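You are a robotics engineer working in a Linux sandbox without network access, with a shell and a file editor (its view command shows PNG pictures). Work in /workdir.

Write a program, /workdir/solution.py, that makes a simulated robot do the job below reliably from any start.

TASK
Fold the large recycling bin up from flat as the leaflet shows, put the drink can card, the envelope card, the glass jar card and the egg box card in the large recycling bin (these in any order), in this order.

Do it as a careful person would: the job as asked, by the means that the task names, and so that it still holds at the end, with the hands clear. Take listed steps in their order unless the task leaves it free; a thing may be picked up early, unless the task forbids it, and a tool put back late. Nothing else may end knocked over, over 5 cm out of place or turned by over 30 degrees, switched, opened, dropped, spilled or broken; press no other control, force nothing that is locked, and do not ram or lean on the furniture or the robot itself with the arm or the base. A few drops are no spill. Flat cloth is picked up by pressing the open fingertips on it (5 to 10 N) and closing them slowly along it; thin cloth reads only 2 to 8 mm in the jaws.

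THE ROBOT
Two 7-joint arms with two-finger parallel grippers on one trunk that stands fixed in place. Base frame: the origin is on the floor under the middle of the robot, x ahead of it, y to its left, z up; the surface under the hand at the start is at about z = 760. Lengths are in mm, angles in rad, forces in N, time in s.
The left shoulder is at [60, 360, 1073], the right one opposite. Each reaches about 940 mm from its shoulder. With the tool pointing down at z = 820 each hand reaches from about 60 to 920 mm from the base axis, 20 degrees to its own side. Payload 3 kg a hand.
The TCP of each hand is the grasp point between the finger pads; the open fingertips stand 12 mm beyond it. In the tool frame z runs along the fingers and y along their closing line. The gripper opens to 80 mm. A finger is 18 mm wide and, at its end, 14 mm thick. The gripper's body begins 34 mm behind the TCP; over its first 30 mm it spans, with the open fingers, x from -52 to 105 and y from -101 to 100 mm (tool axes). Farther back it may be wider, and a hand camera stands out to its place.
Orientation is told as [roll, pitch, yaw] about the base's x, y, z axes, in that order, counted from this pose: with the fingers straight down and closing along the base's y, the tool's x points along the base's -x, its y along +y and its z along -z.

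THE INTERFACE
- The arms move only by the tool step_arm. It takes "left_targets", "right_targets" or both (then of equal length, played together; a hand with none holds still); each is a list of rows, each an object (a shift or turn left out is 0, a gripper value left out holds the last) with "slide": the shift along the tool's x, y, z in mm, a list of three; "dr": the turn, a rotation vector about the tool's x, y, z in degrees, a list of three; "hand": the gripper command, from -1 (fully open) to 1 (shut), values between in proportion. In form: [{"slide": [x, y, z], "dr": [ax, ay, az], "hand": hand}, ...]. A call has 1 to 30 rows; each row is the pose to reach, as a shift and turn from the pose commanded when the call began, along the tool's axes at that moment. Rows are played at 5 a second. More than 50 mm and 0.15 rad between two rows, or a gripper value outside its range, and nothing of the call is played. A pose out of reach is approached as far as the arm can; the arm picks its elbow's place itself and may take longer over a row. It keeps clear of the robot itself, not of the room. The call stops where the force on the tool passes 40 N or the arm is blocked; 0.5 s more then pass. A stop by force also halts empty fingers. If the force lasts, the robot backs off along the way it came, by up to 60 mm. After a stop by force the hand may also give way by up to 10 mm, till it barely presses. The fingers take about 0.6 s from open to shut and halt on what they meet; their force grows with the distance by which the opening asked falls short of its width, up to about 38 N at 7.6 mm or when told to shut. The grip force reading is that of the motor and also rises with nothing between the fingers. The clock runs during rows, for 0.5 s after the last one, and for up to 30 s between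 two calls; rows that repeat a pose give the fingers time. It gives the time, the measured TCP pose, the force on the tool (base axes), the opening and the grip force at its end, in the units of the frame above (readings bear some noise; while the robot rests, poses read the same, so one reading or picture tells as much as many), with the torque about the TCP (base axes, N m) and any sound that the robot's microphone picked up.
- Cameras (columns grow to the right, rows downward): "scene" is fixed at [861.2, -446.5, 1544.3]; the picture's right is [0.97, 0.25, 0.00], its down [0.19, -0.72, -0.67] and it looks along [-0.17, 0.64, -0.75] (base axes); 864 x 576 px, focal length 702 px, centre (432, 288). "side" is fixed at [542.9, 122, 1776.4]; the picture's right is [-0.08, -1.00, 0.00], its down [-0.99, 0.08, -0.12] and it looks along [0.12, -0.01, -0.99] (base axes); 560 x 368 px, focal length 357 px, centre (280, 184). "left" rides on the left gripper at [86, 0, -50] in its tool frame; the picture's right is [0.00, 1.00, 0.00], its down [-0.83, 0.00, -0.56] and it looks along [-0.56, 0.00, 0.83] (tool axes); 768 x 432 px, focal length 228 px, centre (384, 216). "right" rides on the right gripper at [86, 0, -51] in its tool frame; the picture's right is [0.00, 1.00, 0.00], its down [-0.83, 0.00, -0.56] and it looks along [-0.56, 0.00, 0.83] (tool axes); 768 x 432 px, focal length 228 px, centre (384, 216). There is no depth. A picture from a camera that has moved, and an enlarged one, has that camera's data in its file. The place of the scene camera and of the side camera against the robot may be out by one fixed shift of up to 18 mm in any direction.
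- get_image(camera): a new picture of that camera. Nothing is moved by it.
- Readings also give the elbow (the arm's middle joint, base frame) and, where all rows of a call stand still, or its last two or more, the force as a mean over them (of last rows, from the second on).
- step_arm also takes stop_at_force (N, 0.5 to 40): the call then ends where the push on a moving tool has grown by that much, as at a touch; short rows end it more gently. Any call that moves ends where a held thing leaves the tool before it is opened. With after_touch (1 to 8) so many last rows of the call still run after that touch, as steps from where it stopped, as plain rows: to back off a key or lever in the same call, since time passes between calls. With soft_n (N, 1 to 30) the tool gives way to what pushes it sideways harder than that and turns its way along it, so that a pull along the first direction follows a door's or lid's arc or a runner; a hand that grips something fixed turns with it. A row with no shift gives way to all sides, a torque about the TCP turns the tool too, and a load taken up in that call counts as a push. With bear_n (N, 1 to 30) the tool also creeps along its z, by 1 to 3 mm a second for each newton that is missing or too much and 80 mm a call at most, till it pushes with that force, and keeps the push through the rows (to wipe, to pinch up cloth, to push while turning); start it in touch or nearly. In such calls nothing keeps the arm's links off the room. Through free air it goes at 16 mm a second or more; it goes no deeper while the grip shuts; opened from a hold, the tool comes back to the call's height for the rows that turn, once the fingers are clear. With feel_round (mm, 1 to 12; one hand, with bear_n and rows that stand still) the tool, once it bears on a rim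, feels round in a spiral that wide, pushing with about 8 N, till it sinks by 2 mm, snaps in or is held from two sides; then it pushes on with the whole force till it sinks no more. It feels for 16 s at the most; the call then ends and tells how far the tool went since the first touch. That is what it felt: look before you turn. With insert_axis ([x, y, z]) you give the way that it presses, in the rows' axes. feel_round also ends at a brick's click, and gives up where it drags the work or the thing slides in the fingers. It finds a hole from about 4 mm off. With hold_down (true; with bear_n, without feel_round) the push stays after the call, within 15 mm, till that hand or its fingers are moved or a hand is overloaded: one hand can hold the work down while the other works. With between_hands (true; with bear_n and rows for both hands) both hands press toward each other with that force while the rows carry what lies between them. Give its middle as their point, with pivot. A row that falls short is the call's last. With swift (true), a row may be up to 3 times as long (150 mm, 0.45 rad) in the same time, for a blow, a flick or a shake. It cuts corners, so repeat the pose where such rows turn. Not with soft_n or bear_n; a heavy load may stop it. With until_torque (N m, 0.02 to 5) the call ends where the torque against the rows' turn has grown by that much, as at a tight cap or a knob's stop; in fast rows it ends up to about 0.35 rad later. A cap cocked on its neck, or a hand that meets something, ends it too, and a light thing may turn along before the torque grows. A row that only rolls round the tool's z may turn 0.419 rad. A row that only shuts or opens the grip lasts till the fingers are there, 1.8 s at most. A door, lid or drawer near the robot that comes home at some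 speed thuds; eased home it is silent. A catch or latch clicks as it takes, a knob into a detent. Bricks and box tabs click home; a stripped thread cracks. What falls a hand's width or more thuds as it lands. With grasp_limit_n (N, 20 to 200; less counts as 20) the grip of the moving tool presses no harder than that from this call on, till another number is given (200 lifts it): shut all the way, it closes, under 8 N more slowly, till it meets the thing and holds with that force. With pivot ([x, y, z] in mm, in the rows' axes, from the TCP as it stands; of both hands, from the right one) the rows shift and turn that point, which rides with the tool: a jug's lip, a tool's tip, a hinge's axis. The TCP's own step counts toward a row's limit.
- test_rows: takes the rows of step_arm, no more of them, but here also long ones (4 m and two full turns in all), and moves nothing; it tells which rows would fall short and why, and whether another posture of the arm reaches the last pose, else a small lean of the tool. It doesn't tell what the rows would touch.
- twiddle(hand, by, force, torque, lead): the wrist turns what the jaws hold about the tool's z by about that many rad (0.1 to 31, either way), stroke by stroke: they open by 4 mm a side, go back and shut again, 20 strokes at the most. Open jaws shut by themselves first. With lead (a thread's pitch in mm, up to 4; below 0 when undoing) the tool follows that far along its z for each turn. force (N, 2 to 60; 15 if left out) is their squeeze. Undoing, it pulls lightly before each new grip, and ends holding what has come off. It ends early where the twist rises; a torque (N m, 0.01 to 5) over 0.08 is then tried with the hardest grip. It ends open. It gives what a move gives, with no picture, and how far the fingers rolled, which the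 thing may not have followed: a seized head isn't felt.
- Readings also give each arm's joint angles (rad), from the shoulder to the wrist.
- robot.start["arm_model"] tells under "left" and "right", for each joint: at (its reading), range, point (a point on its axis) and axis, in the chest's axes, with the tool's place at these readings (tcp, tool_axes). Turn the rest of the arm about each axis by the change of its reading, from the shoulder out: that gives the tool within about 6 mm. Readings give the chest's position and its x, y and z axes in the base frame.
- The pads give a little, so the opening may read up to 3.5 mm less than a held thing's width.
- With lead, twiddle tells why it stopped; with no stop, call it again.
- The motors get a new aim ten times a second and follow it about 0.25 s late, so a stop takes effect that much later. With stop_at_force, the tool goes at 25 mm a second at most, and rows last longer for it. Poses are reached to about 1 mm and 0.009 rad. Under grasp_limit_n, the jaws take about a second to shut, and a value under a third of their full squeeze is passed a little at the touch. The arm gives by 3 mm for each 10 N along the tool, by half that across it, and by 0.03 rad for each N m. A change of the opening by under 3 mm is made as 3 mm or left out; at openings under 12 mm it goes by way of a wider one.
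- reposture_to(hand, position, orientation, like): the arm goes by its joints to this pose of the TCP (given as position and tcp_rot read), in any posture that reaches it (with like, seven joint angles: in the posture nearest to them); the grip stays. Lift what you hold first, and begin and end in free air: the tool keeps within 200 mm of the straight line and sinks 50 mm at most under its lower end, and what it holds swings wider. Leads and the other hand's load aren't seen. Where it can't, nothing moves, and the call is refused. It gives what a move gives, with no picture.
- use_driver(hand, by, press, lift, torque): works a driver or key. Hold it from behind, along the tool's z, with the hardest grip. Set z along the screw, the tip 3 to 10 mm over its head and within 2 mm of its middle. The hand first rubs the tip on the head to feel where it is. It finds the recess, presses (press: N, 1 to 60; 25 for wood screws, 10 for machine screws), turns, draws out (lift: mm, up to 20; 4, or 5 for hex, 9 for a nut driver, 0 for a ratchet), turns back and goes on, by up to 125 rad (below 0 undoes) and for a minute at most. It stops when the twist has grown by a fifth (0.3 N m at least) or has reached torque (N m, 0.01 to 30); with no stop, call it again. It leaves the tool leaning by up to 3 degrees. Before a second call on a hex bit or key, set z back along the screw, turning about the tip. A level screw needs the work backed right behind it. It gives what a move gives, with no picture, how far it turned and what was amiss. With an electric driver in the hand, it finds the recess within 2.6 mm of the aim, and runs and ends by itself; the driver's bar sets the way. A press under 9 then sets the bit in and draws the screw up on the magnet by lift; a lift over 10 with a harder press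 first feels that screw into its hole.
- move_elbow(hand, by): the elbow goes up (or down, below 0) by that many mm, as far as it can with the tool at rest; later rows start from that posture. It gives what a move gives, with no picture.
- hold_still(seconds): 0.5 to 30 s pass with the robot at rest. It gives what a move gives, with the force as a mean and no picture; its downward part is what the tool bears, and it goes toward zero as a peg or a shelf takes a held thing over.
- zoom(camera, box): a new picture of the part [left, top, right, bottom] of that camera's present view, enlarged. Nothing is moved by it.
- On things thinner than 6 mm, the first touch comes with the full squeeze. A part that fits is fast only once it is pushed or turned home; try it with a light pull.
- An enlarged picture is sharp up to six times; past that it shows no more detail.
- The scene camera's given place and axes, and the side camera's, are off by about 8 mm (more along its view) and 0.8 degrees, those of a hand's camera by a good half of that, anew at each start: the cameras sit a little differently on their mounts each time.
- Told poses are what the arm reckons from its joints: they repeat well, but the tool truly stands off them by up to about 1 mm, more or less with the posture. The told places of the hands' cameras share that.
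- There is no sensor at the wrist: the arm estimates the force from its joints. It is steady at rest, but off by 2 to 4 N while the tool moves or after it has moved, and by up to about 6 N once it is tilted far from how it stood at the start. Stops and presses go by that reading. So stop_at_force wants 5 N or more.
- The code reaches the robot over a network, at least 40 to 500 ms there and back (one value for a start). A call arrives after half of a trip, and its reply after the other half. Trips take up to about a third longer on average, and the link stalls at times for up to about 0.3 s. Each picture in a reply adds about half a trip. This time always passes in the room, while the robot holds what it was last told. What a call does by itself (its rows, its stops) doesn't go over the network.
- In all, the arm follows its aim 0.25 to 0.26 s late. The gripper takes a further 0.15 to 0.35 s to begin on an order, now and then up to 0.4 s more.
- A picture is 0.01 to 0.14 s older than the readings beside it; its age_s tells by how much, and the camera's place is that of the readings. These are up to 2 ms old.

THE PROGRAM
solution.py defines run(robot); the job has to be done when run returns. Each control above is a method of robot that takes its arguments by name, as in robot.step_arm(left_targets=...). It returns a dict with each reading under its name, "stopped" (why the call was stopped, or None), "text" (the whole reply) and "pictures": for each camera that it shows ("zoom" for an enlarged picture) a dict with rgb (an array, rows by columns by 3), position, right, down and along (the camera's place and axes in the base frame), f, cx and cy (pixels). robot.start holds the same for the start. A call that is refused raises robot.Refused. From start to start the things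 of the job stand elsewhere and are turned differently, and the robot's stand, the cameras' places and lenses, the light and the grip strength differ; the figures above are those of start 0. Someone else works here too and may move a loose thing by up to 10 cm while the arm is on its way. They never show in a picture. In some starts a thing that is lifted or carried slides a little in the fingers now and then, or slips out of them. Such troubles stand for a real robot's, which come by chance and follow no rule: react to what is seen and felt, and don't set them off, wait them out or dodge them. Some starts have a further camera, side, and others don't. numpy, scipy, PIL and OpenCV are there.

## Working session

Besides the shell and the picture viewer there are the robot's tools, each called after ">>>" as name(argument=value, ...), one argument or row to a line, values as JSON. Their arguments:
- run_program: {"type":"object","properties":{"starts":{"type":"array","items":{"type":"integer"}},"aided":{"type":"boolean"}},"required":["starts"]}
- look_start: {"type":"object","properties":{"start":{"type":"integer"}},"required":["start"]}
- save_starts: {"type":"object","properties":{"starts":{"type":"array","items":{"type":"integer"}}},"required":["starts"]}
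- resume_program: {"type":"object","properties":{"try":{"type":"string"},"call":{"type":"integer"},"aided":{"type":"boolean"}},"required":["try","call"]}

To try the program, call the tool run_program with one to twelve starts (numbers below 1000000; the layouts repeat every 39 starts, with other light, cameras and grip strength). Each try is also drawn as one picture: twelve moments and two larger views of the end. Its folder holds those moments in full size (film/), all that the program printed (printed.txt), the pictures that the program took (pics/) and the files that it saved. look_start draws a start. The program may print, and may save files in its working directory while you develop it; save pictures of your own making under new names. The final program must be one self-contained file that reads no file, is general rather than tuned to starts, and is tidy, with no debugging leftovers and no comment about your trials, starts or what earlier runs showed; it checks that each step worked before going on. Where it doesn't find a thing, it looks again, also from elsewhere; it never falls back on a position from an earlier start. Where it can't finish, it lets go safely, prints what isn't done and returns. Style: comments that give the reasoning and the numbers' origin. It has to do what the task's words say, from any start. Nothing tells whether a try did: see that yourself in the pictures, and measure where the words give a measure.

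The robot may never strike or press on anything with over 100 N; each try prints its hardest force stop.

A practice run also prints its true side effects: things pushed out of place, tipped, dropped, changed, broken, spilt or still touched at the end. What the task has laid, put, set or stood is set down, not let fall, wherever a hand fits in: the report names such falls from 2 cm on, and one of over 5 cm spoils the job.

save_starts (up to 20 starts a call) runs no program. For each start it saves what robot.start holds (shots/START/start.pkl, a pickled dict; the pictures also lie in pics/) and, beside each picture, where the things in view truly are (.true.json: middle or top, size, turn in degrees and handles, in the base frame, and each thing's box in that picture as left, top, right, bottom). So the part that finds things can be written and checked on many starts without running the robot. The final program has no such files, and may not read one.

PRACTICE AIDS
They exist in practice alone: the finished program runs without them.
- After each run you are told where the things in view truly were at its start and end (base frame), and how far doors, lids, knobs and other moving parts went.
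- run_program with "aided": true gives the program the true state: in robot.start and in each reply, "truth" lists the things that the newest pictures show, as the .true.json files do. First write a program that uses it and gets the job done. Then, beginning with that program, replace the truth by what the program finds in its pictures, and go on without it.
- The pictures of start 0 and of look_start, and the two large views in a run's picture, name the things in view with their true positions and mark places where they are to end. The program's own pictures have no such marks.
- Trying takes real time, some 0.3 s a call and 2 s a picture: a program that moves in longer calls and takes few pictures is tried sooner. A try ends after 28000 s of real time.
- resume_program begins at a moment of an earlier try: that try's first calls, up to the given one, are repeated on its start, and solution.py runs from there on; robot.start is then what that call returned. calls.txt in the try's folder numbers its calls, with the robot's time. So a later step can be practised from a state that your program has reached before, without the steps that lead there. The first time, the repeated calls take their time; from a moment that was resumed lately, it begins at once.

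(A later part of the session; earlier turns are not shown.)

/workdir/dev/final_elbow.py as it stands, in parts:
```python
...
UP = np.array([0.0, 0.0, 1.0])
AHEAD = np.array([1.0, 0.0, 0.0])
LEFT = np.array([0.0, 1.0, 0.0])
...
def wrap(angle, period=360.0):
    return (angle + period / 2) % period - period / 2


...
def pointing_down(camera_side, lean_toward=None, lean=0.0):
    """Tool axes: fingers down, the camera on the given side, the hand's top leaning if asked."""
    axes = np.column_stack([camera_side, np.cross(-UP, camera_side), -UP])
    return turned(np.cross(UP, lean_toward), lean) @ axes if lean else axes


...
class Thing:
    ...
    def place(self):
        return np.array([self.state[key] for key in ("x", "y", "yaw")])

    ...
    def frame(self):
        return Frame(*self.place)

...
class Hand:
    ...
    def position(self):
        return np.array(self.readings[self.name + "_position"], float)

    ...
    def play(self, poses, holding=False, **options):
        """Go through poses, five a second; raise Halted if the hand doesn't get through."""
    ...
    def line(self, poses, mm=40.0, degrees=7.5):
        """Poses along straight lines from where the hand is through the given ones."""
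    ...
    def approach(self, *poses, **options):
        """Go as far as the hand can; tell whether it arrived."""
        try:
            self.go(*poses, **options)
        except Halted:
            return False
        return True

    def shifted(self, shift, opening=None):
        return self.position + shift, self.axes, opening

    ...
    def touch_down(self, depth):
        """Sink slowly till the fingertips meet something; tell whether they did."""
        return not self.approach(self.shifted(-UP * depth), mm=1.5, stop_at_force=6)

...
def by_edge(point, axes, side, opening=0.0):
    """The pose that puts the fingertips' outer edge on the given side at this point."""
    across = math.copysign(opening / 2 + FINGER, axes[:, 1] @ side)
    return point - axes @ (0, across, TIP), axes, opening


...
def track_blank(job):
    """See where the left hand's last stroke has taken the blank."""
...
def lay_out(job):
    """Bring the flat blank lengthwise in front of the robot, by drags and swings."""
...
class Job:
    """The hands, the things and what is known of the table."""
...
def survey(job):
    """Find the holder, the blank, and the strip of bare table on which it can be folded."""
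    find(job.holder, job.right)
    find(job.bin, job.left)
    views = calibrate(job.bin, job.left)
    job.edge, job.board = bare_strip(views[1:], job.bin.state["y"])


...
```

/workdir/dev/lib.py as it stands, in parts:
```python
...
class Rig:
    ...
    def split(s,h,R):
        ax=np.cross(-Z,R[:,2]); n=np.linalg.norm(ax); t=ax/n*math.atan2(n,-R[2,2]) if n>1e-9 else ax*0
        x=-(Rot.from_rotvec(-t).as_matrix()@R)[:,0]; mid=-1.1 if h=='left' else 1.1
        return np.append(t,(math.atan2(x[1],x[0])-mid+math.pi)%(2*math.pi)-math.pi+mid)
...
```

>>> run_program(
  starts=[500175,500213,500110,500207,500203,500211],
  aided=true,
)

```text
start 500175: the program ran to its end; ended at 565 s after 301 calls; force stops 10, the hardest at 40 N; side effects: none; picture: runs/107_start500175/film.png
truly, at the start (base frame, mm): large recycling bin middle [644.0, 284.0, 761.0], turned 23.0 degrees; drink can card middle [608.0, -171.0, 786.0], turned 82.0 degrees; large recycling bin top [642.0, 288.0, 762.0], turned 23.0 degrees; envelope card middle [621.0, -80.0, 786.0], turned 82.0 degrees; glass jar card middle [555.0, -140.0, 786.0], turned 82.0 degrees; egg box card middle [568.0, -49.0, 786.0], turned 82.0 degrees; glue tube card middle [562.0, -95.0, 786.0], turned 82.0 degrees; large recycling bin back wall middle [613.0, 357.0, 761.0], turned to 0.0 degrees (shut 90.0, open 0.0); large recycling bin left back ear middle [525.0, 318.0, 761.0], turned to 0.0 degrees (shut 90.0, open 0.0); tea bag card middle [614.0, -126.0, 786.0], turned 82.0 degrees; card holder middle [590.0, -99.0, 769.0], turned 82.0 degrees; large recycling bin left outer wall middle [548.0, 243.0, 761.0], turned to 0.0 degrees (shut 90.0, open 0.0); large recycling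 bin right back ear middle [702.0, 393.0, 761.0], turned to -0.0 degrees (shut 90.0, open 0.0); large recycling bin left wall top middle [519.0, 231.0, 761.0], turned to 0.0 degrees (shut 90.0, open 0.0); large recycling bin left inner wall middle [491.0, 220.0, 761.0], turned to 0.0 degrees (shut 90.0, open 0.0); sweet wrapper card middle [627.0, -34.0, 786.0], turned 82.0 degrees
truly, at the end (base frame, mm): large recycling bin middle [540.0, 242.0, 761.0], turned 94.0 degrees; drink can card middle [608.0, -171.0, 786.0], turned 82.0 degrees; large recycling bin top [536.0, 242.0, 762.0], turned 94.0 degrees; envelope card middle [621.0, -80.0, 786.0], turned 82.0 degrees; glass jar card middle [555.0, -140.0, 786.0], turned 82.0 degrees; egg box card middle [568.0, -49.0, 786.0], turned 82.0 degrees; large recycling bin front wall middle [620.0, 247.0, 761.0], turned to 0.2 degrees (shut 90.0, open 0.0); large recycling bin back wall middle [461.0, 237.0, 761.0], turned to 0.3 degrees (shut 90.0, open 0.0); large recycling bin left outer wall middle [547.0, 138.0, 761.0], turned to 0.1 degrees (shut 90.0, open 0.0); large recycling bin right outer wall middle [533.0, 346.0, 761.0], turned to 0.0 degrees (shut 90.0, open 0.0); large recycling bin left front ear middle [624.0, 152.0, 761.0], turned to 0.3 degrees (shut 90.0, open 0.0); large recycling bin right front ear middle [612.0, 343.0, 761.0], turned to 0.4 degrees (shut 90.0, open 0.0); large recycling bin left back ear middle [469.0, 141.0, 761.0], turned to 0.3 degrees (shut 90.0, open 0.0); large recycling bin right back ear middle [456.0, 332.0, 761.0], turned to 0.4 degrees (shut 90.0, open 0.0); large recycling bin left wall top middle [549.0, 107.0, 761.0], turned to 0.0 degrees (shut 90.0, open 0.0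); large recycling bin right wall top middle [531.0, 377.0, 761.0], turned to 0.0 degrees (shut 90.0, open 0.0)
truly, parts that move: large recycling bin back wall turns from 90 (shut) to 0 (open) degrees: 0 at the start, 0 to 0.6 on the way, 0.3 at the end; large recycling bin left back ear turns from 90 (shut) to 0 (open) degrees: 0 at the start, 0 to 0.6 on the way, 0.3 at the end; large recycling bin left outer wall turns from 90 (shut) to 0 (open) degrees: 0 at the start, -0.2 to 0.4 on the way, 0.1 at the end; large recycling bin right back ear turns from 90 (shut) to 0 (open) degrees: -0 at the start, -0 to 0.5 on the way, 0.4 at the end; large recycling bin left wall top turns from 90 (shut) to 0 (open) degrees: 0 at the start, -0.1 to 0.1 on the way, 0 at the end; large recycling bin left inner wall turns from 90 (shut) to 0 (open) degrees: 0 at the start, -0.1 to 0 on the way, 0 at the end; large recycling bin right outer wall turns from 90 (shut) to 0 (open) degrees: 0 at the start, 0 to 0.8 on the way, 0 at the end; large recycling bin front wall turns from 90 (shut) to 0 (open) degrees: 0 at the start, 0 to 0.5 on the way, 0.2 at the end

start 500213: the program ran to its end; ended at 537 s after 301 calls; force stops 10, the hardest at 40 N; side effects: none; picture: runs/107_start500213/film.png
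truly, at the start (base frame, mm): large recycling bin middle [584.0, 306.0, 762.0], turned -175.0 degrees; drink can card middle [568.0, -230.0, 786.0], turned 55.0 degrees; large recycling bin top [584.0, 302.0, 763.0], turned -175.0 degrees; envelope card middle [621.0, -155.0, 786.0], turned 55.0 degrees; glass jar card middle [536.0, -179.0, 786.0], turned 55.0 degrees; egg box card middle [589.0, -104.0, 786.0], turned 55.0 degrees; tea bag card middle [595.0, -193.0, 786.0], turned 55.0 degrees; glue tube card middle [563.0, -141.0, 786.0], turned 55.0 degrees; card holder middle [585.0, -158.0, 769.0], turned 55.0 degrees; large recycling bin back wall middle [590.0, 227.0, 762.0], turned to -0.0 degrees (shut 90.0, open 0.0); large recycling bin left back ear middle [686.0, 236.0, 763.0], turned to -0.0 degrees (shut 90.0, open 0.0); sweet wrapper card middle [648.0, -118.0, 786.0], turned 55.0 degrees; large recycling bin left outer wall middle [688.0, 315.0, 763.0], turned to 0.9 degrees (shut 90.0, open 0.0); large recycling bin right back ear middle [495.0, 221.0, 761.0], turned to 0.2 degrees (shut 90.0, open 0.0); large recycling bin left wall top middle [719.0, 317.0, 764.0], turned to 0.0 degrees (shut 90.0, open 0.0); banana peel card middle [745.0, 275.0, 762.0], turned -59.0 degrees
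truly, at the end (base frame, mm): large recycling bin middle [457.0, 238.0, 761.0], turned -87.0 degrees; drink can card middle [568.0, -230.0, 786.0], turned 55.0 degrees; large recycling bin top [461.0, 238.0, 762.0], turned -87.0 degrees; envelope card middle [621.0, -155.0, 786.0], turned 55.0 degrees; glass jar card middle [536.0, -179.0, 786.0], turned 55.0 degrees; egg box card middle [589.0, -104.0, 786.0], turned 55.0 degrees; large recycling bin back wall middle [537.0, 243.0, 761.0], turned to 0.6 degrees (shut 90.0, open 0.0); large recycling bin front wall middle [378.0, 234.0, 761.0], turned to 0.1 degrees (shut 90.0, open 0.0); large recycling bin right outer wall middle [463.0, 134.0, 761.0], turned to 0.1 degrees (shut 90.0, open 0.0); large recycling bin right back ear middle [540.0, 147.0, 761.0], turned to 0.4 degrees (shut 90.0, open 0.0); large recycling bin left outer wall middle [451.0, 343.0, 761.0], turned to 0.0 degrees (shut 90.0, open 0.0); large recycling bin left back ear middle [530.0, 338.0, 761.0], turned to 0.4 degrees (shut 90.0, open 0.0); large recycling bin right wall top middle [465.0, 103.0, 761.0], turned to -0.0 degrees (shut 90.0, open 0.0); large recycling bin right front ear middle [385.0, 138.0, 761.0], turned to 0.3 degrees (shut 90.0, open 0.0); large recycling bin left wall top middle [450.0, 373.0, 761.0], turned to -0.0 degrees (shut 90.0, open 0.0); large recycling bin left front ear middle [374.0, 329.0, 761.0], turned to 0.3 degrees (shut 90.0, open 0.0)
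truly, parts that move: large recycling bin back wall turns from 90 (shut) to 0 (open) degrees: -0 at the start, -0 to 0.6 on the way, 0.6 at the end; large recycling bin left back ear turns from 90 (shut) to 0 (open) degrees: -0 at the start, -0 to 0.7 on the way, 0.4 at the end; large recycling bin left outer wall turns from 90 (shut) to 0 (open) degrees: 0.9 at the start, 0 to 2.6 on the way, 0 at the end; large recycling bin right back ear turns from 90 (shut) to 0 (open) degrees: 0.2 at the start, 0.2 to 0.7 on the way, 0.4 at the end; large recycling bin left wall top turns from 90 (shut) to 0 (open) degrees: 0 at the start, 0 to 0.3 on the way, -0 at the end; large recycling bin right outer wall turns from 90 (shut) to 0 (open) degrees: 0.4 at the start, -0.3 to 0.4 on the way, 0.1 at the end; large recycling bin left inner wall turns from 90 (shut) to 0 (open) degrees: -0 at the start, -0 to 0.3 on the way, -0 at the end; large recycling bin right wall top turns from 90 (shut) to 0 (open) degrees: 0.2 at the start, -0.2 to 0.2 on the way, -0 at the end

start 500110: the program ran to its end; ended at 515 s after 301 calls; force stops 7, the hardest at 40 N; side effects: none; picture: runs/107_start500110/film.png
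truly, at the start (base frame, mm): large recycling bin middle [636.0, 174.0, 761.0], turned 148.0 degrees; drink can card middle [628.0, -218.0, 786.0], turned 117.0 degrees; large recycling bin top [634.0, 170.0, 762.0], turned 148.0 degrees; envelope card middle [587.0, -136.0, 786.0], turned 117.0 degrees; glass jar card middle [568.0, -223.0, 786.0], turned 117.0 degrees; egg box card middle [526.0, -141.0, 786.0], turned 117.0 degrees; large recycling bin right outer wall middle [547.0, 229.0, 761.0], turned to 0.6 degrees (shut 90.0, open 0.0); large recycling bin right wall top middle [521.0, 246.0, 761.0], turned to -0.1 degrees (shut 90.0, open 0.0); tea bag card middle [607.0, -177.0, 786.0], turned 117.0 degrees; large recycling bin right inner wall middle [496.0, 262.0, 761.0], turned to -0.1 degrees (shut 90.0, open 0.0); large recycling bin right back ear middle [513.0, 159.0, 761.0], turned to 0.4 degrees (shut 90.0, open 0.0); glue tube card middle [547.0, -182.0, 786.0], turned 117.0 degrees; large recycling bin right front ear middle [596.0, 291.0, 761.0], turned to 0.2 degrees (shut 90.0, open 0.0); large recycling bin back wall middle [593.0, 106.0, 761.0], turned to -0.0 degrees (shut 90.0, open 0.0); large recycling bin front wall middle [678.0, 241.0, 761.0], turned to -0.0 degrees (shut 90.0, open 0.0); card holder middle [572.0, -169.0, 769.0], turned 117.0 degrees
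truly, at the end (base frame, mm): large recycling bin middle [574.0, 239.0, 761.0], turned 80.0 degrees; drink can card middle [628.0, -218.0, 786.0], turned 117.0 degrees; large recycling bin top [570.0, 239.0, 762.0], turned 80.0 degrees; envelope card middle [587.0, -136.0, 786.0], turned 117.0 degrees; glass jar card middle [568.0, -223.0, 786.0], turned 117.0 degrees; egg box card middle [526.0, -141.0, 786.0], turned 117.0 degrees; large recycling bin back wall middle [495.0, 252.0, 761.0], turned to 0.3 degrees (shut 90.0, open 0.0); large recycling bin left back ear middle [481.0, 158.0, 761.0], turned to 0.4 degrees (shut 90.0, open 0.0); large recycling bin right back ear middle [513.0, 346.0, 761.0], turned to 0.4 degrees (shut 90.0, open 0.0); large recycling bin left outer wall middle [556.0, 136.0, 761.0], turned to 0.0 degrees (shut 90.0, open 0.0); large recycling bin right outer wall middle [591.0, 342.0, 761.0], turned to 0.1 degrees (shut 90.0, open 0.0); large recycling bin front wall middle [652.0, 225.0, 761.0], turned to 0.1 degrees (shut 90.0, open 0.0); large recycling bin left wall top middle [551.0, 105.0, 761.0], turned to 0.0 degrees (shut 90.0, open 0.0); large recycling bin right wall top middle [597.0, 372.0, 761.0], turned to 0.0 degrees (shut 90.0, open 0.0); large recycling bin left front ear middle [634.0, 131.0, 761.0], turned to 0.4 degrees (shut 90.0, open 0.0); large recycling bin right front ear middle [667.0, 320.0, 761.0], turned to 0.3 degrees (shut 90.0, open 0.0)
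truly, parts that move: large recycling bin right outer wall turns from 90 (shut) to 0 (open) degrees: 0.6 at the start, 0 to 0.6 on the way, 0.1 at the end; large recycling bin right wall top turns from 90 (shut) to 0 (open) degrees: -0.1 at the start, -0.1 to 0.1 on the way, 0 at the end; large recycling bin right inner wall turns from 90 (shut) to 0 (open) degrees: -0.1 at the start, -0.1 to -0.1 on the way, -0.1 at the end; large recycling bin right back ear turns from 90 (shut) to 0 (open) degrees: 0.4 at the start, 0.3 to 0.7 on the way, 0.4 at the end; large recycling bin right front ear turns from 90 (shut) to 0 (open) degrees: 0.2 at the start, 0.2 to 0.5 on the way, 0.3 at the end; large recycling bin back wall turns from 90 (shut) to 0 (open) degrees: -0 at the start, -0 to 0.6 on the way, 0.3 at the end; large recycling bin front wall turns from 90 (shut) to 0 (open) degrees: -0 at the start, -0 to 0.6 on the way, 0.1 at the end; large recycling bin left back ear turns from 90 (shut) to 0 (open) degrees: -0 at the start, -0 to 0.6 on the way, 0.4 at the end

start 500207: the program ran to its end; ended at 473 s after 268 calls; force stops 13, the hardest at 40 N; side effects: none; picture: runs/107_start500207/film.png
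truly, at the start (base frame, mm): large recycling bin middle [702.0, 213.0, 761.0], turned -97.0 degrees; drink can card middle [712.0, -99.0, 786.0], turned -173.0 degrees; large recycling bin top [706.0, 213.0, 762.0], turned -97.0 degrees; envelope card middle [620.0, -109.0, 786.0], turned -173.0 degrees; glass jar card middle [695.0, -157.0, 786.0], turned -173.0 degrees; egg box card middle [604.0, -167.0, 786.0], turned -173.0 degrees; large recycling bin front wall middle [623.0, 223.0, 761.0], turned to -0.0 degrees (shut 90.0, open 0.0); large recycling bin left front ear middle [637.0, 318.0, 761.0], turned to -0.0 degrees (shut 90.0, open 0.0); sweet wrapper card middle [574.0, -114.0, 786.0], turned -173.0 degrees; glue tube card middle [649.0, -162.0, 786.0], turned -173.0 degrees; large recycling bin right front ear middle [613.0, 128.0, 761.0], turned to -0.0 degrees (shut 90.0, open 0.0); card holder middle [646.0, -134.0, 769.0], turned -173.0 degrees; tea bag card middle [666.0, -104.0, 786.0], turned -173.0 degrees; large recycling bin left outer wall middle [715.0, 317.0, 761.0], turned to 0.0 degrees (shut 90.0, open 0.0); large recycling bin left wall top middle [719.0, 347.0, 761.0], turned to -0.0 degrees (shut 90.0, open 0.0); large recycling bin left inner wall middle [723.0, 377.0, 761.0], turned to -0.0 degrees (shut 90.0, open 0.0)
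truly, at the end (base frame, mm): large recycling bin middle [696.0, 235.0, 761.0], turned -96.0 degrees; drink can card middle [712.0, -99.0, 786.0], turned -173.0 degrees; large recycling bin top [700.0, 235.0, 762.0], turned -96.0 degrees; envelope card middle [620.0, -109.0, 786.0], turned -173.0 degrees; glass jar card middle [695.0, -157.0, 786.0], turned -173.0 degrees; egg box card middle [604.0, -167.0, 786.0], turned -173.0 degrees; large recycling bin front wall middle [617.0, 244.0, 761.0], turned to 0.1 degrees (shut 90.0, open 0.0); large recycling bin right front ear middle [608.0, 148.0, 761.0], turned to 0.3 degrees (shut 90.0, open 0.0); large recycling bin left front ear middle [628.0, 338.0, 761.0], turned to 0.4 degrees (shut 90.0, open 0.0); large recycling bin right outer wall middle [685.0, 131.0, 761.0], turned to 0.0 degrees (shut 90.0, open 0.0); large recycling bin left outer wall middle [707.0, 339.0, 761.0], turned to 0.0 degrees (shut 90.0, open 0.0); large recycling bin back wall middle [775.0, 227.0, 761.0], turned to 0.1 degrees (shut 90.0, open 0.0); large recycling bin right wall top middle [681.0, 101.0, 761.0], turned to 0.0 degrees (shut 90.0, open 0.0); large recycling bin left wall top middle [710.0, 370.0, 761.0], turned to -0.0 degrees (shut 90.0, open 0.0); large recycling bin right back ear middle [763.0, 132.0, 761.0], turned to 0.3 degrees (shut 90.0, open 0.0); large recycling bin left back ear middle [783.0, 322.0, 761.0], turned to 0.3 degrees (shut 90.0, open 0.0)
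truly, parts that move: large recycling bin front wall turns from 90 (shut) to 0 (open) degrees: -0 at the start, -0 to 0.4 on the way, 0.1 at the end; large recycling bin left front ear turns from 90 (shut) to 0 (open) degrees: -0 at the start, -0 to 0.6 on the way, 0.4 at the end; large recycling bin right front ear turns from 90 (shut) to 0 (open) degrees: -0 at the start, -0 to 0.5 on the way, 0.3 at the end; large recycling bin left outer wall turns from 90 (shut) to 0 (open) degrees: 0 at the start, 0 to 0.1 on the way, 0 at the end; large recycling bin left wall top turns from 90 (shut) to 0 (open) degrees: -0 at the start, -0.1 to -0 on the way, -0 at the end; large recycling bin left inner wall turns from 90 (shut) to 0 (open) degrees: -0 at the start, -0 to -0 on the way, -0 at the end; large recycling bin right outer wall turns from 90 (shut) to 0 (open) degrees: 0 at the start, 0 to 0.1 on the way, 0 at the end; large recycling bin right wall top turns from 90 (shut) to 0 (open) degrees: -0 at the start, -0 to -0 on the way, 0 at the end

start 500203: the program ran to its end; ended at 441 s after 286 calls; force stops 14, the hardest at 40 N; side effects: none; picture: runs/107_start500203/film.png
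truly, at the start (base frame, mm): large recycling bin middle [625.0, 224.0, 761.0], turned 68.0 degrees; drink can card middle [588.0, -17.0, 786.0], turned -82.0 degrees; large recycling bin top [621.0, 226.0, 762.0], turned 68.0 degrees; envelope card middle [601.0, -108.0, 786.0], turned -82.0 degrees; glass jar card middle [647.0, -32.0, 786.0], turned -82.0 degrees; egg box card middle [659.0, -123.0, 786.0], turned -82.0 degrees; sweet wrapper card middle [607.0, -153.0, 786.0], turned -82.0 degrees; large recycling bin back wall middle [551.0, 254.0, 761.0], turned to -0.0 degrees (shut 90.0, open 0.0); large recycling bin left back ear middle [517.0, 164.0, 761.0], turned to 0.0 degrees (shut 90.0, open 0.0); tea bag card middle [595.0, -62.0, 786.0], turned -82.0 degrees; glue tube card middle [653.0, -77.0, 786.0], turned -82.0 degrees; card holder middle [625.0, -81.0, 769.0], turned -82.0 degrees; large recycling bin right back ear middle [588.0, 342.0, 761.0], turned to -0.0 degrees (shut 90.0, open 0.0); large recycling bin left outer wall middle [586.0, 127.0, 761.0], turned to 0.0 degrees (shut 90.0, open 0.0); large recycling bin left wall top middle [575.0, 99.0, 761.0], turned to -0.0 degrees (shut 90.0, open 0.0); large recycling bin right outer wall middle [664.0, 321.0, 761.0], turned to 0.0 degrees (shut 90.0, open 0.0)
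truly, at the end (base frame, mm): large recycling bin middle [651.0, 237.0, 761.0], turned 88.0 degrees; drink can card middle [588.0, -17.0, 786.0], turned -82.0 degrees; large recycling bin top [647.0, 237.0, 762.0], turned 88.0 degrees; envelope card middle [601.0, -108.0, 786.0], turned -82.0 degrees; glass jar card middle [647.0, -32.0, 786.0], turned -82.0 degrees; egg box card middle [659.0, -123.0, 786.0], turned -82.0 degrees; large recycling bin back wall middle [571.0, 240.0, 761.0], turned to 0.1 degrees (shut 90.0, open 0.0); large recycling bin left back ear middle [569.0, 144.0, 761.0], turned to 0.3 degrees (shut 90.0, open 0.0); large recycling bin right back ear middle [577.0, 336.0, 761.0], turned to 0.3 degrees (shut 90.0, open 0.0); large recycling bin left outer wall middle [647.0, 133.0, 761.0], turned to 0.0 degrees (shut 90.0, open 0.0); large recycling bin right outer wall middle [655.0, 341.0, 761.0], turned to 0.0 degrees (shut 90.0, open 0.0); large recycling bin front wall middle [730.0, 234.0, 761.0], turned to 0.1 degrees (shut 90.0, open 0.0); large recycling bin left wall top middle [646.0, 102.0, 761.0], turned to -0.0 degrees (shut 90.0, open 0.0); large recycling bin right wall top middle [656.0, 372.0, 761.0], turned to 0.0 degrees (shut 90.0, open 0.0); large recycling bin left front ear middle [725.0, 139.0, 761.0], turned to 0.3 degrees (shut 90.0, open 0.0); large recycling bin right front ear middle [732.0, 330.0, 761.0], turned to 0.3 degrees (shut 90.0, open 0.0)
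truly, parts that move: large recycling bin back wall turns from 90 (shut) to 0 (open) degrees: -0 at the start, -0 to 0.5 on the way, 0.1 at the end; large recycling bin left back ear turns from 90 (shut) to 0 (open) degrees: 0 at the start, 0 to 0.4 on the way, 0.3 at the end; large recycling bin right back ear turns from 90 (shut) to 0 (open) degrees: -0 at the start, -0 to 0.4 on the way, 0.3 at the end; large recycling bin left outer wall turns from 90 (shut) to 0 (open) degrees: 0 at the start, 0 to 0.1 on the way, 0 at the end; large recycling bin left wall top turns from 90 (shut) to 0 (open) degrees: -0 at the start, -0 to -0 on the way, -0 at the end; large recycling bin right outer wall turns from 90 (shut) to 0 (open) degrees: 0 at the start, 0 to 0.2 on the way, 0 at the end; large recycling bin left inner wall turns from 90 (shut) to 0 (open) degrees: -0 at the start, -0 to -0 on the way, -0 at the end; large recycling bin right wall top turns from 90 (shut) to 0 (open) degrees: -0 at the start, -0.1 to -0 on the way, 0 at the end

start 500211: the program ran to its end; ended at 449 s after 268 calls; force stops 8, the hardest at 40 N; side effects: none; picture: runs/107_start500211/film.png
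truly, at the start (base frame, mm): large recycling bin middle [594.0, 258.0, 761.0], turned -92.0 degrees; drink can card middle [570.0, -227.0, 786.0], turned 99.0 degrees; large recycling bin top [598.0, 258.0, 762.0], turned -92.0 degrees; envelope card middle [556.0, -136.0, 786.0], turned 99.0 degrees; glass jar card middle [511.0, -212.0, 786.0], turned 99.0 degrees; egg box card middle [497.0, -122.0, 786.0], turned 99.0 degrees; glue tube card middle [504.0, -167.0, 786.0], turned 99.0 degrees; tea bag card middle [563.0, -181.0, 786.0], turned 99.0 degrees; large recycling bin front wall middle [514.0, 261.0, 761.0], turned to -0.0 degrees (shut 90.0, open 0.0); large recycling bin right front ear middle [513.0, 165.0, 761.0], turned to -0.0 degrees (shut 90.0, open 0.0); card holder middle [532.0, -163.0, 769.0], turned 99.0 degrees; sweet wrapper card middle [549.0, -90.0, 786.0], turned 99.0 degrees; large recycling bin right outer wall middle [590.0, 154.0, 761.0], turned to 0.0 degrees (shut 90.0, open 0.0); large recycling bin right wall top middle [589.0, 123.0, 761.0], turned to -0.0 degrees (shut 90.0, open 0.0); large recycling bin left front ear middle [519.0, 356.0, 761.0], turned to -0.0 degrees (shut 90.0, open 0.0); large recycling bin right inner wall middle [588.0, 93.0, 761.0], turned to -0.0 degrees (shut 90.0, open 0.0)
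truly, at the end (base frame, mm): large recycling bin middle [512.0, 242.0, 761.0], turned -86.0 degrees; drink can card middle [570.0, -227.0, 786.0], turned 99.0 degrees; large recycling bin top [516.0, 242.0, 762.0], turned -86.0 degrees; envelope card middle [556.0, -136.0, 786.0], turned 99.0 degrees; glass jar card middle [511.0, -212.0, 786.0], turned 99.0 degrees; egg box card middle [497.0, -122.0, 786.0], turned 99.0 degrees; large recycling bin back wall middle [591.0, 248.0, 761.0], turned to 0.1 degrees (shut 90.0, open 0.0); large recycling bin front wall middle [433.0, 236.0, 761.0], turned to 0.2 degrees (shut 90.0, open 0.0); large recycling bin right outer wall middle [520.0, 138.0, 761.0], turned to 0.0 degrees (shut 90.0, open 0.0); large recycling bin right back ear middle [597.0, 152.0, 761.0], turned to 0.4 degrees (shut 90.0, open 0.0); large recycling bin left outer wall middle [504.0, 346.0, 761.0], turned to 0.0 degrees (shut 90.0, open 0.0); large recycling bin left back ear middle [583.0, 343.0, 761.0], turned to 0.3 degrees (shut 90.0, open 0.0); large recycling bin right wall top middle [522.0, 107.0, 761.0], turned to -0.0 degrees (shut 90.0, open 0.0); large recycling bin right front ear middle [442.0, 141.0, 761.0], turned to 0.4 degrees (shut 90.0, open 0.0); large recycling bin left front ear middle [427.0, 332.0, 761.0], turned to 0.3 degrees (shut 90.0, open 0.0); large recycling bin left wall top middle [502.0, 377.0, 761.0], turned to -0.0 degrees (shut 90.0, open 0.0)
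truly, parts that move: large recycling bin front wall turns from 90 (shut) to 0 (open) degrees: -0 at the start, -0 to 0.5 on the way, 0.2 at the end; large recycling bin right front ear turns from 90 (shut) to 0 (open) degrees: -0 at the start, -0 to 0.7 on the way, 0.4 at the end; large recycling bin right outer wall turns from 90 (shut) to 0 (open) degrees: 0 at the start, 0 to 0.2 on the way, 0 at the end; large recycling bin right wall top turns from 90 (shut) to 0 (open) degrees: -0 at the start, -0.1 to -0 on the way, -0 at the end; large recycling bin left front ear turns from 90 (shut) to 0 (open) degrees: -0 at the start, -0 to 0.7 on the way, 0.3 at the end; large recycling bin right inner wall turns from 90 (shut) to 0 (open) degrees: -0 at the start, -0 to -0 on the way, 0 at the end; large recycling bin left outer wall turns from 90 (shut) to 0 (open) degrees: 0 at the start, 0 to 0.3 on the way, 0 at the end; large recycling bin left wall top turns from 90 (shut) to 0 (open) degrees: -0 at the start, -0 to 0.1 on the way, -0 at the end
```

```bash
cd /workdir && cp dev/final_elbow.py solution.py; cat > dev/dr3.py <<'EOF'
import glob, json, sys, collections, numpy as np
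G=collections.defaultdict(list)
for n in sys.argv[1:]:
  for f in sorted(glob.glob(f'runs/{n}_*/drags.txt')):
    for l in open(f):
        r=json.loads(l); G[(r['back'],r['pace'],str(r['v']))].append(r)
for k in sorted(G):
    R=G[k]; ok=[r for r in R if not r['stop']]
    sh=np.array([r['share'] for r in ok]) if ok else np.zeros(1)
    print('back' if k[0] else 'fwd ',k[1],k[2],'n',len(R),'stops',len(R)-len(ok),[(r['stop'].split()[7] if 'row' in r['stop'] else r['stop']) for r in R if r['stop']],
      'share',np.percentile(sh,[0,10,50,90,100]).round(2),'Fz end',np.percentile([r['f1'][2] for r in ok] or [0],[0,50,100]).round(1),'turn',np.round(np.mean([abs(r['turn']) for r in R]),1))
EOF
python3 dev/dr3.py 107
```

```text
fwd  8 0 n 27 stops 0 [] share [0.53 0.55 0.7  0.86 0.94] Fz end [2.5 3.9 8.2] turn 1.2
fwd  8 1.5 n 26 stops 0 [] share [0.48 0.72 0.82 0.92 0.96] Fz end [4.1 6.5 8.4] turn 2.1
fwd  8 3.0 n 24 stops 5 ['5', '12', '14', '12', '8'] share [0.89 0.91 0.96 0.97 0.98] Fz end [ 7.6  9.5 11.3] turn 1.2
fwd  38 0 n 24 stops 16 ['5', '6', '6', '6', '6', '6', '6', '6', '6', '6', '5', '6', '5', '6', '5', '6'] share [0.32 0.36 0.51 0.83 0.84] Fz end [2.4 4.4 6.8] turn 0.6
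fwd  38 1.5 n 24 stops 17 ['5', '4', '4', '4', '4', '5', '4', '4', '4', '5', '4', '4', '5', '5', '5', '5', '5'] share [0.51 0.52 0.67 0.75 0.78] Fz end [3.  4.9 6.7] turn 0.6
fwd  38 3.0 n 23 stops 22 ['5', '4', '5', '5', '4', '5', '4', '4', '4', '4', '4', '4', '4', '4', '4', '5', '4', '5', '4', '4', '4', '4'] share [0.91 0.91 0.91 0.91 0.91] Fz end [10.2 10.2 10.2] turn 0.6
back 38 0 n 37 stops 1 ['6'] share [0.42 0.65 0.77 0.89 0.92] Fz end [ 1.8  4.5 13.3] turn 1.4
back 38 1.5 n 34 stops 0 [] share [0.55 0.58 0.72 0.8  0.85] Fz end [-0.6  3.6 11.3] turn 1.3
back 38 3.0 n 33 stops 1 ['6'] share [0.77 0.79 0.84 0.9  0.92] Fz end [ 1.8  6.9 10.5] turn 1.5
```

```bash
cd /workdir && cat > dev/e48.py <<'EOF'

# ---- dev only: drag stress test
import json as _json
def stroke(job, a, b, variant, pace, f, lift=60):
    hand = job.left
    before = job.bin.place
    side = AHEAD if a[0] < b[0] < 650 else -AHEAD
    axes = pointing_down(LEFT, side, 15)
    poses = [by_edge(p, axes, side) for p in (a, b)]
    start = poses[0][0]
    hand.approach((start + UP * 25, axes, 0), (start + UP * 8, axes, 0))
    if not hand.touch_down(14):
        return
    r0 = dict(hand.readings)
    level = UP * (hand.position[2] - start[2])
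    stop = None
    try:
        path = hand.line([(poses[1][0] + level, axes, 0)], pace)
        if str(variant).startswith('R'):
            p0, p1 = hand.position, poses[1][0] + level
            path = [(p0 + (p1 - p0) * s, axes, 0) for s in np.cumsum([1, 2, 3, 2, 1]) / 9]
        if variant in (0, 'R0'):
            hand.play([hand.shifted(0)] * 3 + path, bear_n=5, insert_axis=(-UP @ axes).tolist())
        else:
            d = float(str(variant).strip('R'))
            hand.play([(p - d * UP, ax, o) for p, ax, o in [hand.shifted(0)] * 2 + path])
    except Halted as e:
        stop = str(e)
    r1 = dict(hand.readings)
    hand.approach(hand.shifted(UP * lift, 0))
    track_blank(job)
    d = job.bin.place - before
    f.write(_json.dumps(dict(v=variant, pace=pace, back=bool(b[0] < a[0]), stop=stop, p0=list(map(float, r0['left_position'])),
        p1=list(map(float, r1['left_position'])), f0=list(map(float, r0['left_force'])), f1=list(map(float, r1['left_force'])),
        j0=float(r0['left_joint angles'][5]), j1=float(r1['left_joint angles'][5]), share=float(d[:2] @ (b - a)[:2] / ((b - a) @ (b - a))), turn=float(wrap(d[2], 180)))) + '\n'); f.flush()

def run(robot):
    job = Job(robot)
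    survey(job)
    lay_out(job)
    f = open('drags.txt', 'w')
    lo = job.edge + 50; hi = job.board - 125
    i = 0
    for k in range(70):
        m = job.bin.frame.origin
        back = bool(m[0] > lo + 115)
        side = np.clip(240 - m[1], -10, 20)
        if back:
            shift = np.array([-141, side / 3, 0])
            a = m - shift / 6
            stroke(job, a, a + shift, (0, 1.5, 0.5, 'R1.5')[i % 4], 48, f)
            i += 1
        else:
            shift = np.array([hi - m[0], side, 0]) * 1.12
            a = m - shift / 6
            stroke(job, a, a + shift, 1.5, 8, f)
        if abs(wrap(job.bin.place[2] - 90, 180)) > 15:
            lay_out(job)
EOF
cat dev/final_elbow.py dev/e48.py > solution.py && python -m py_compile solution.py
```

```text
(no output)
```

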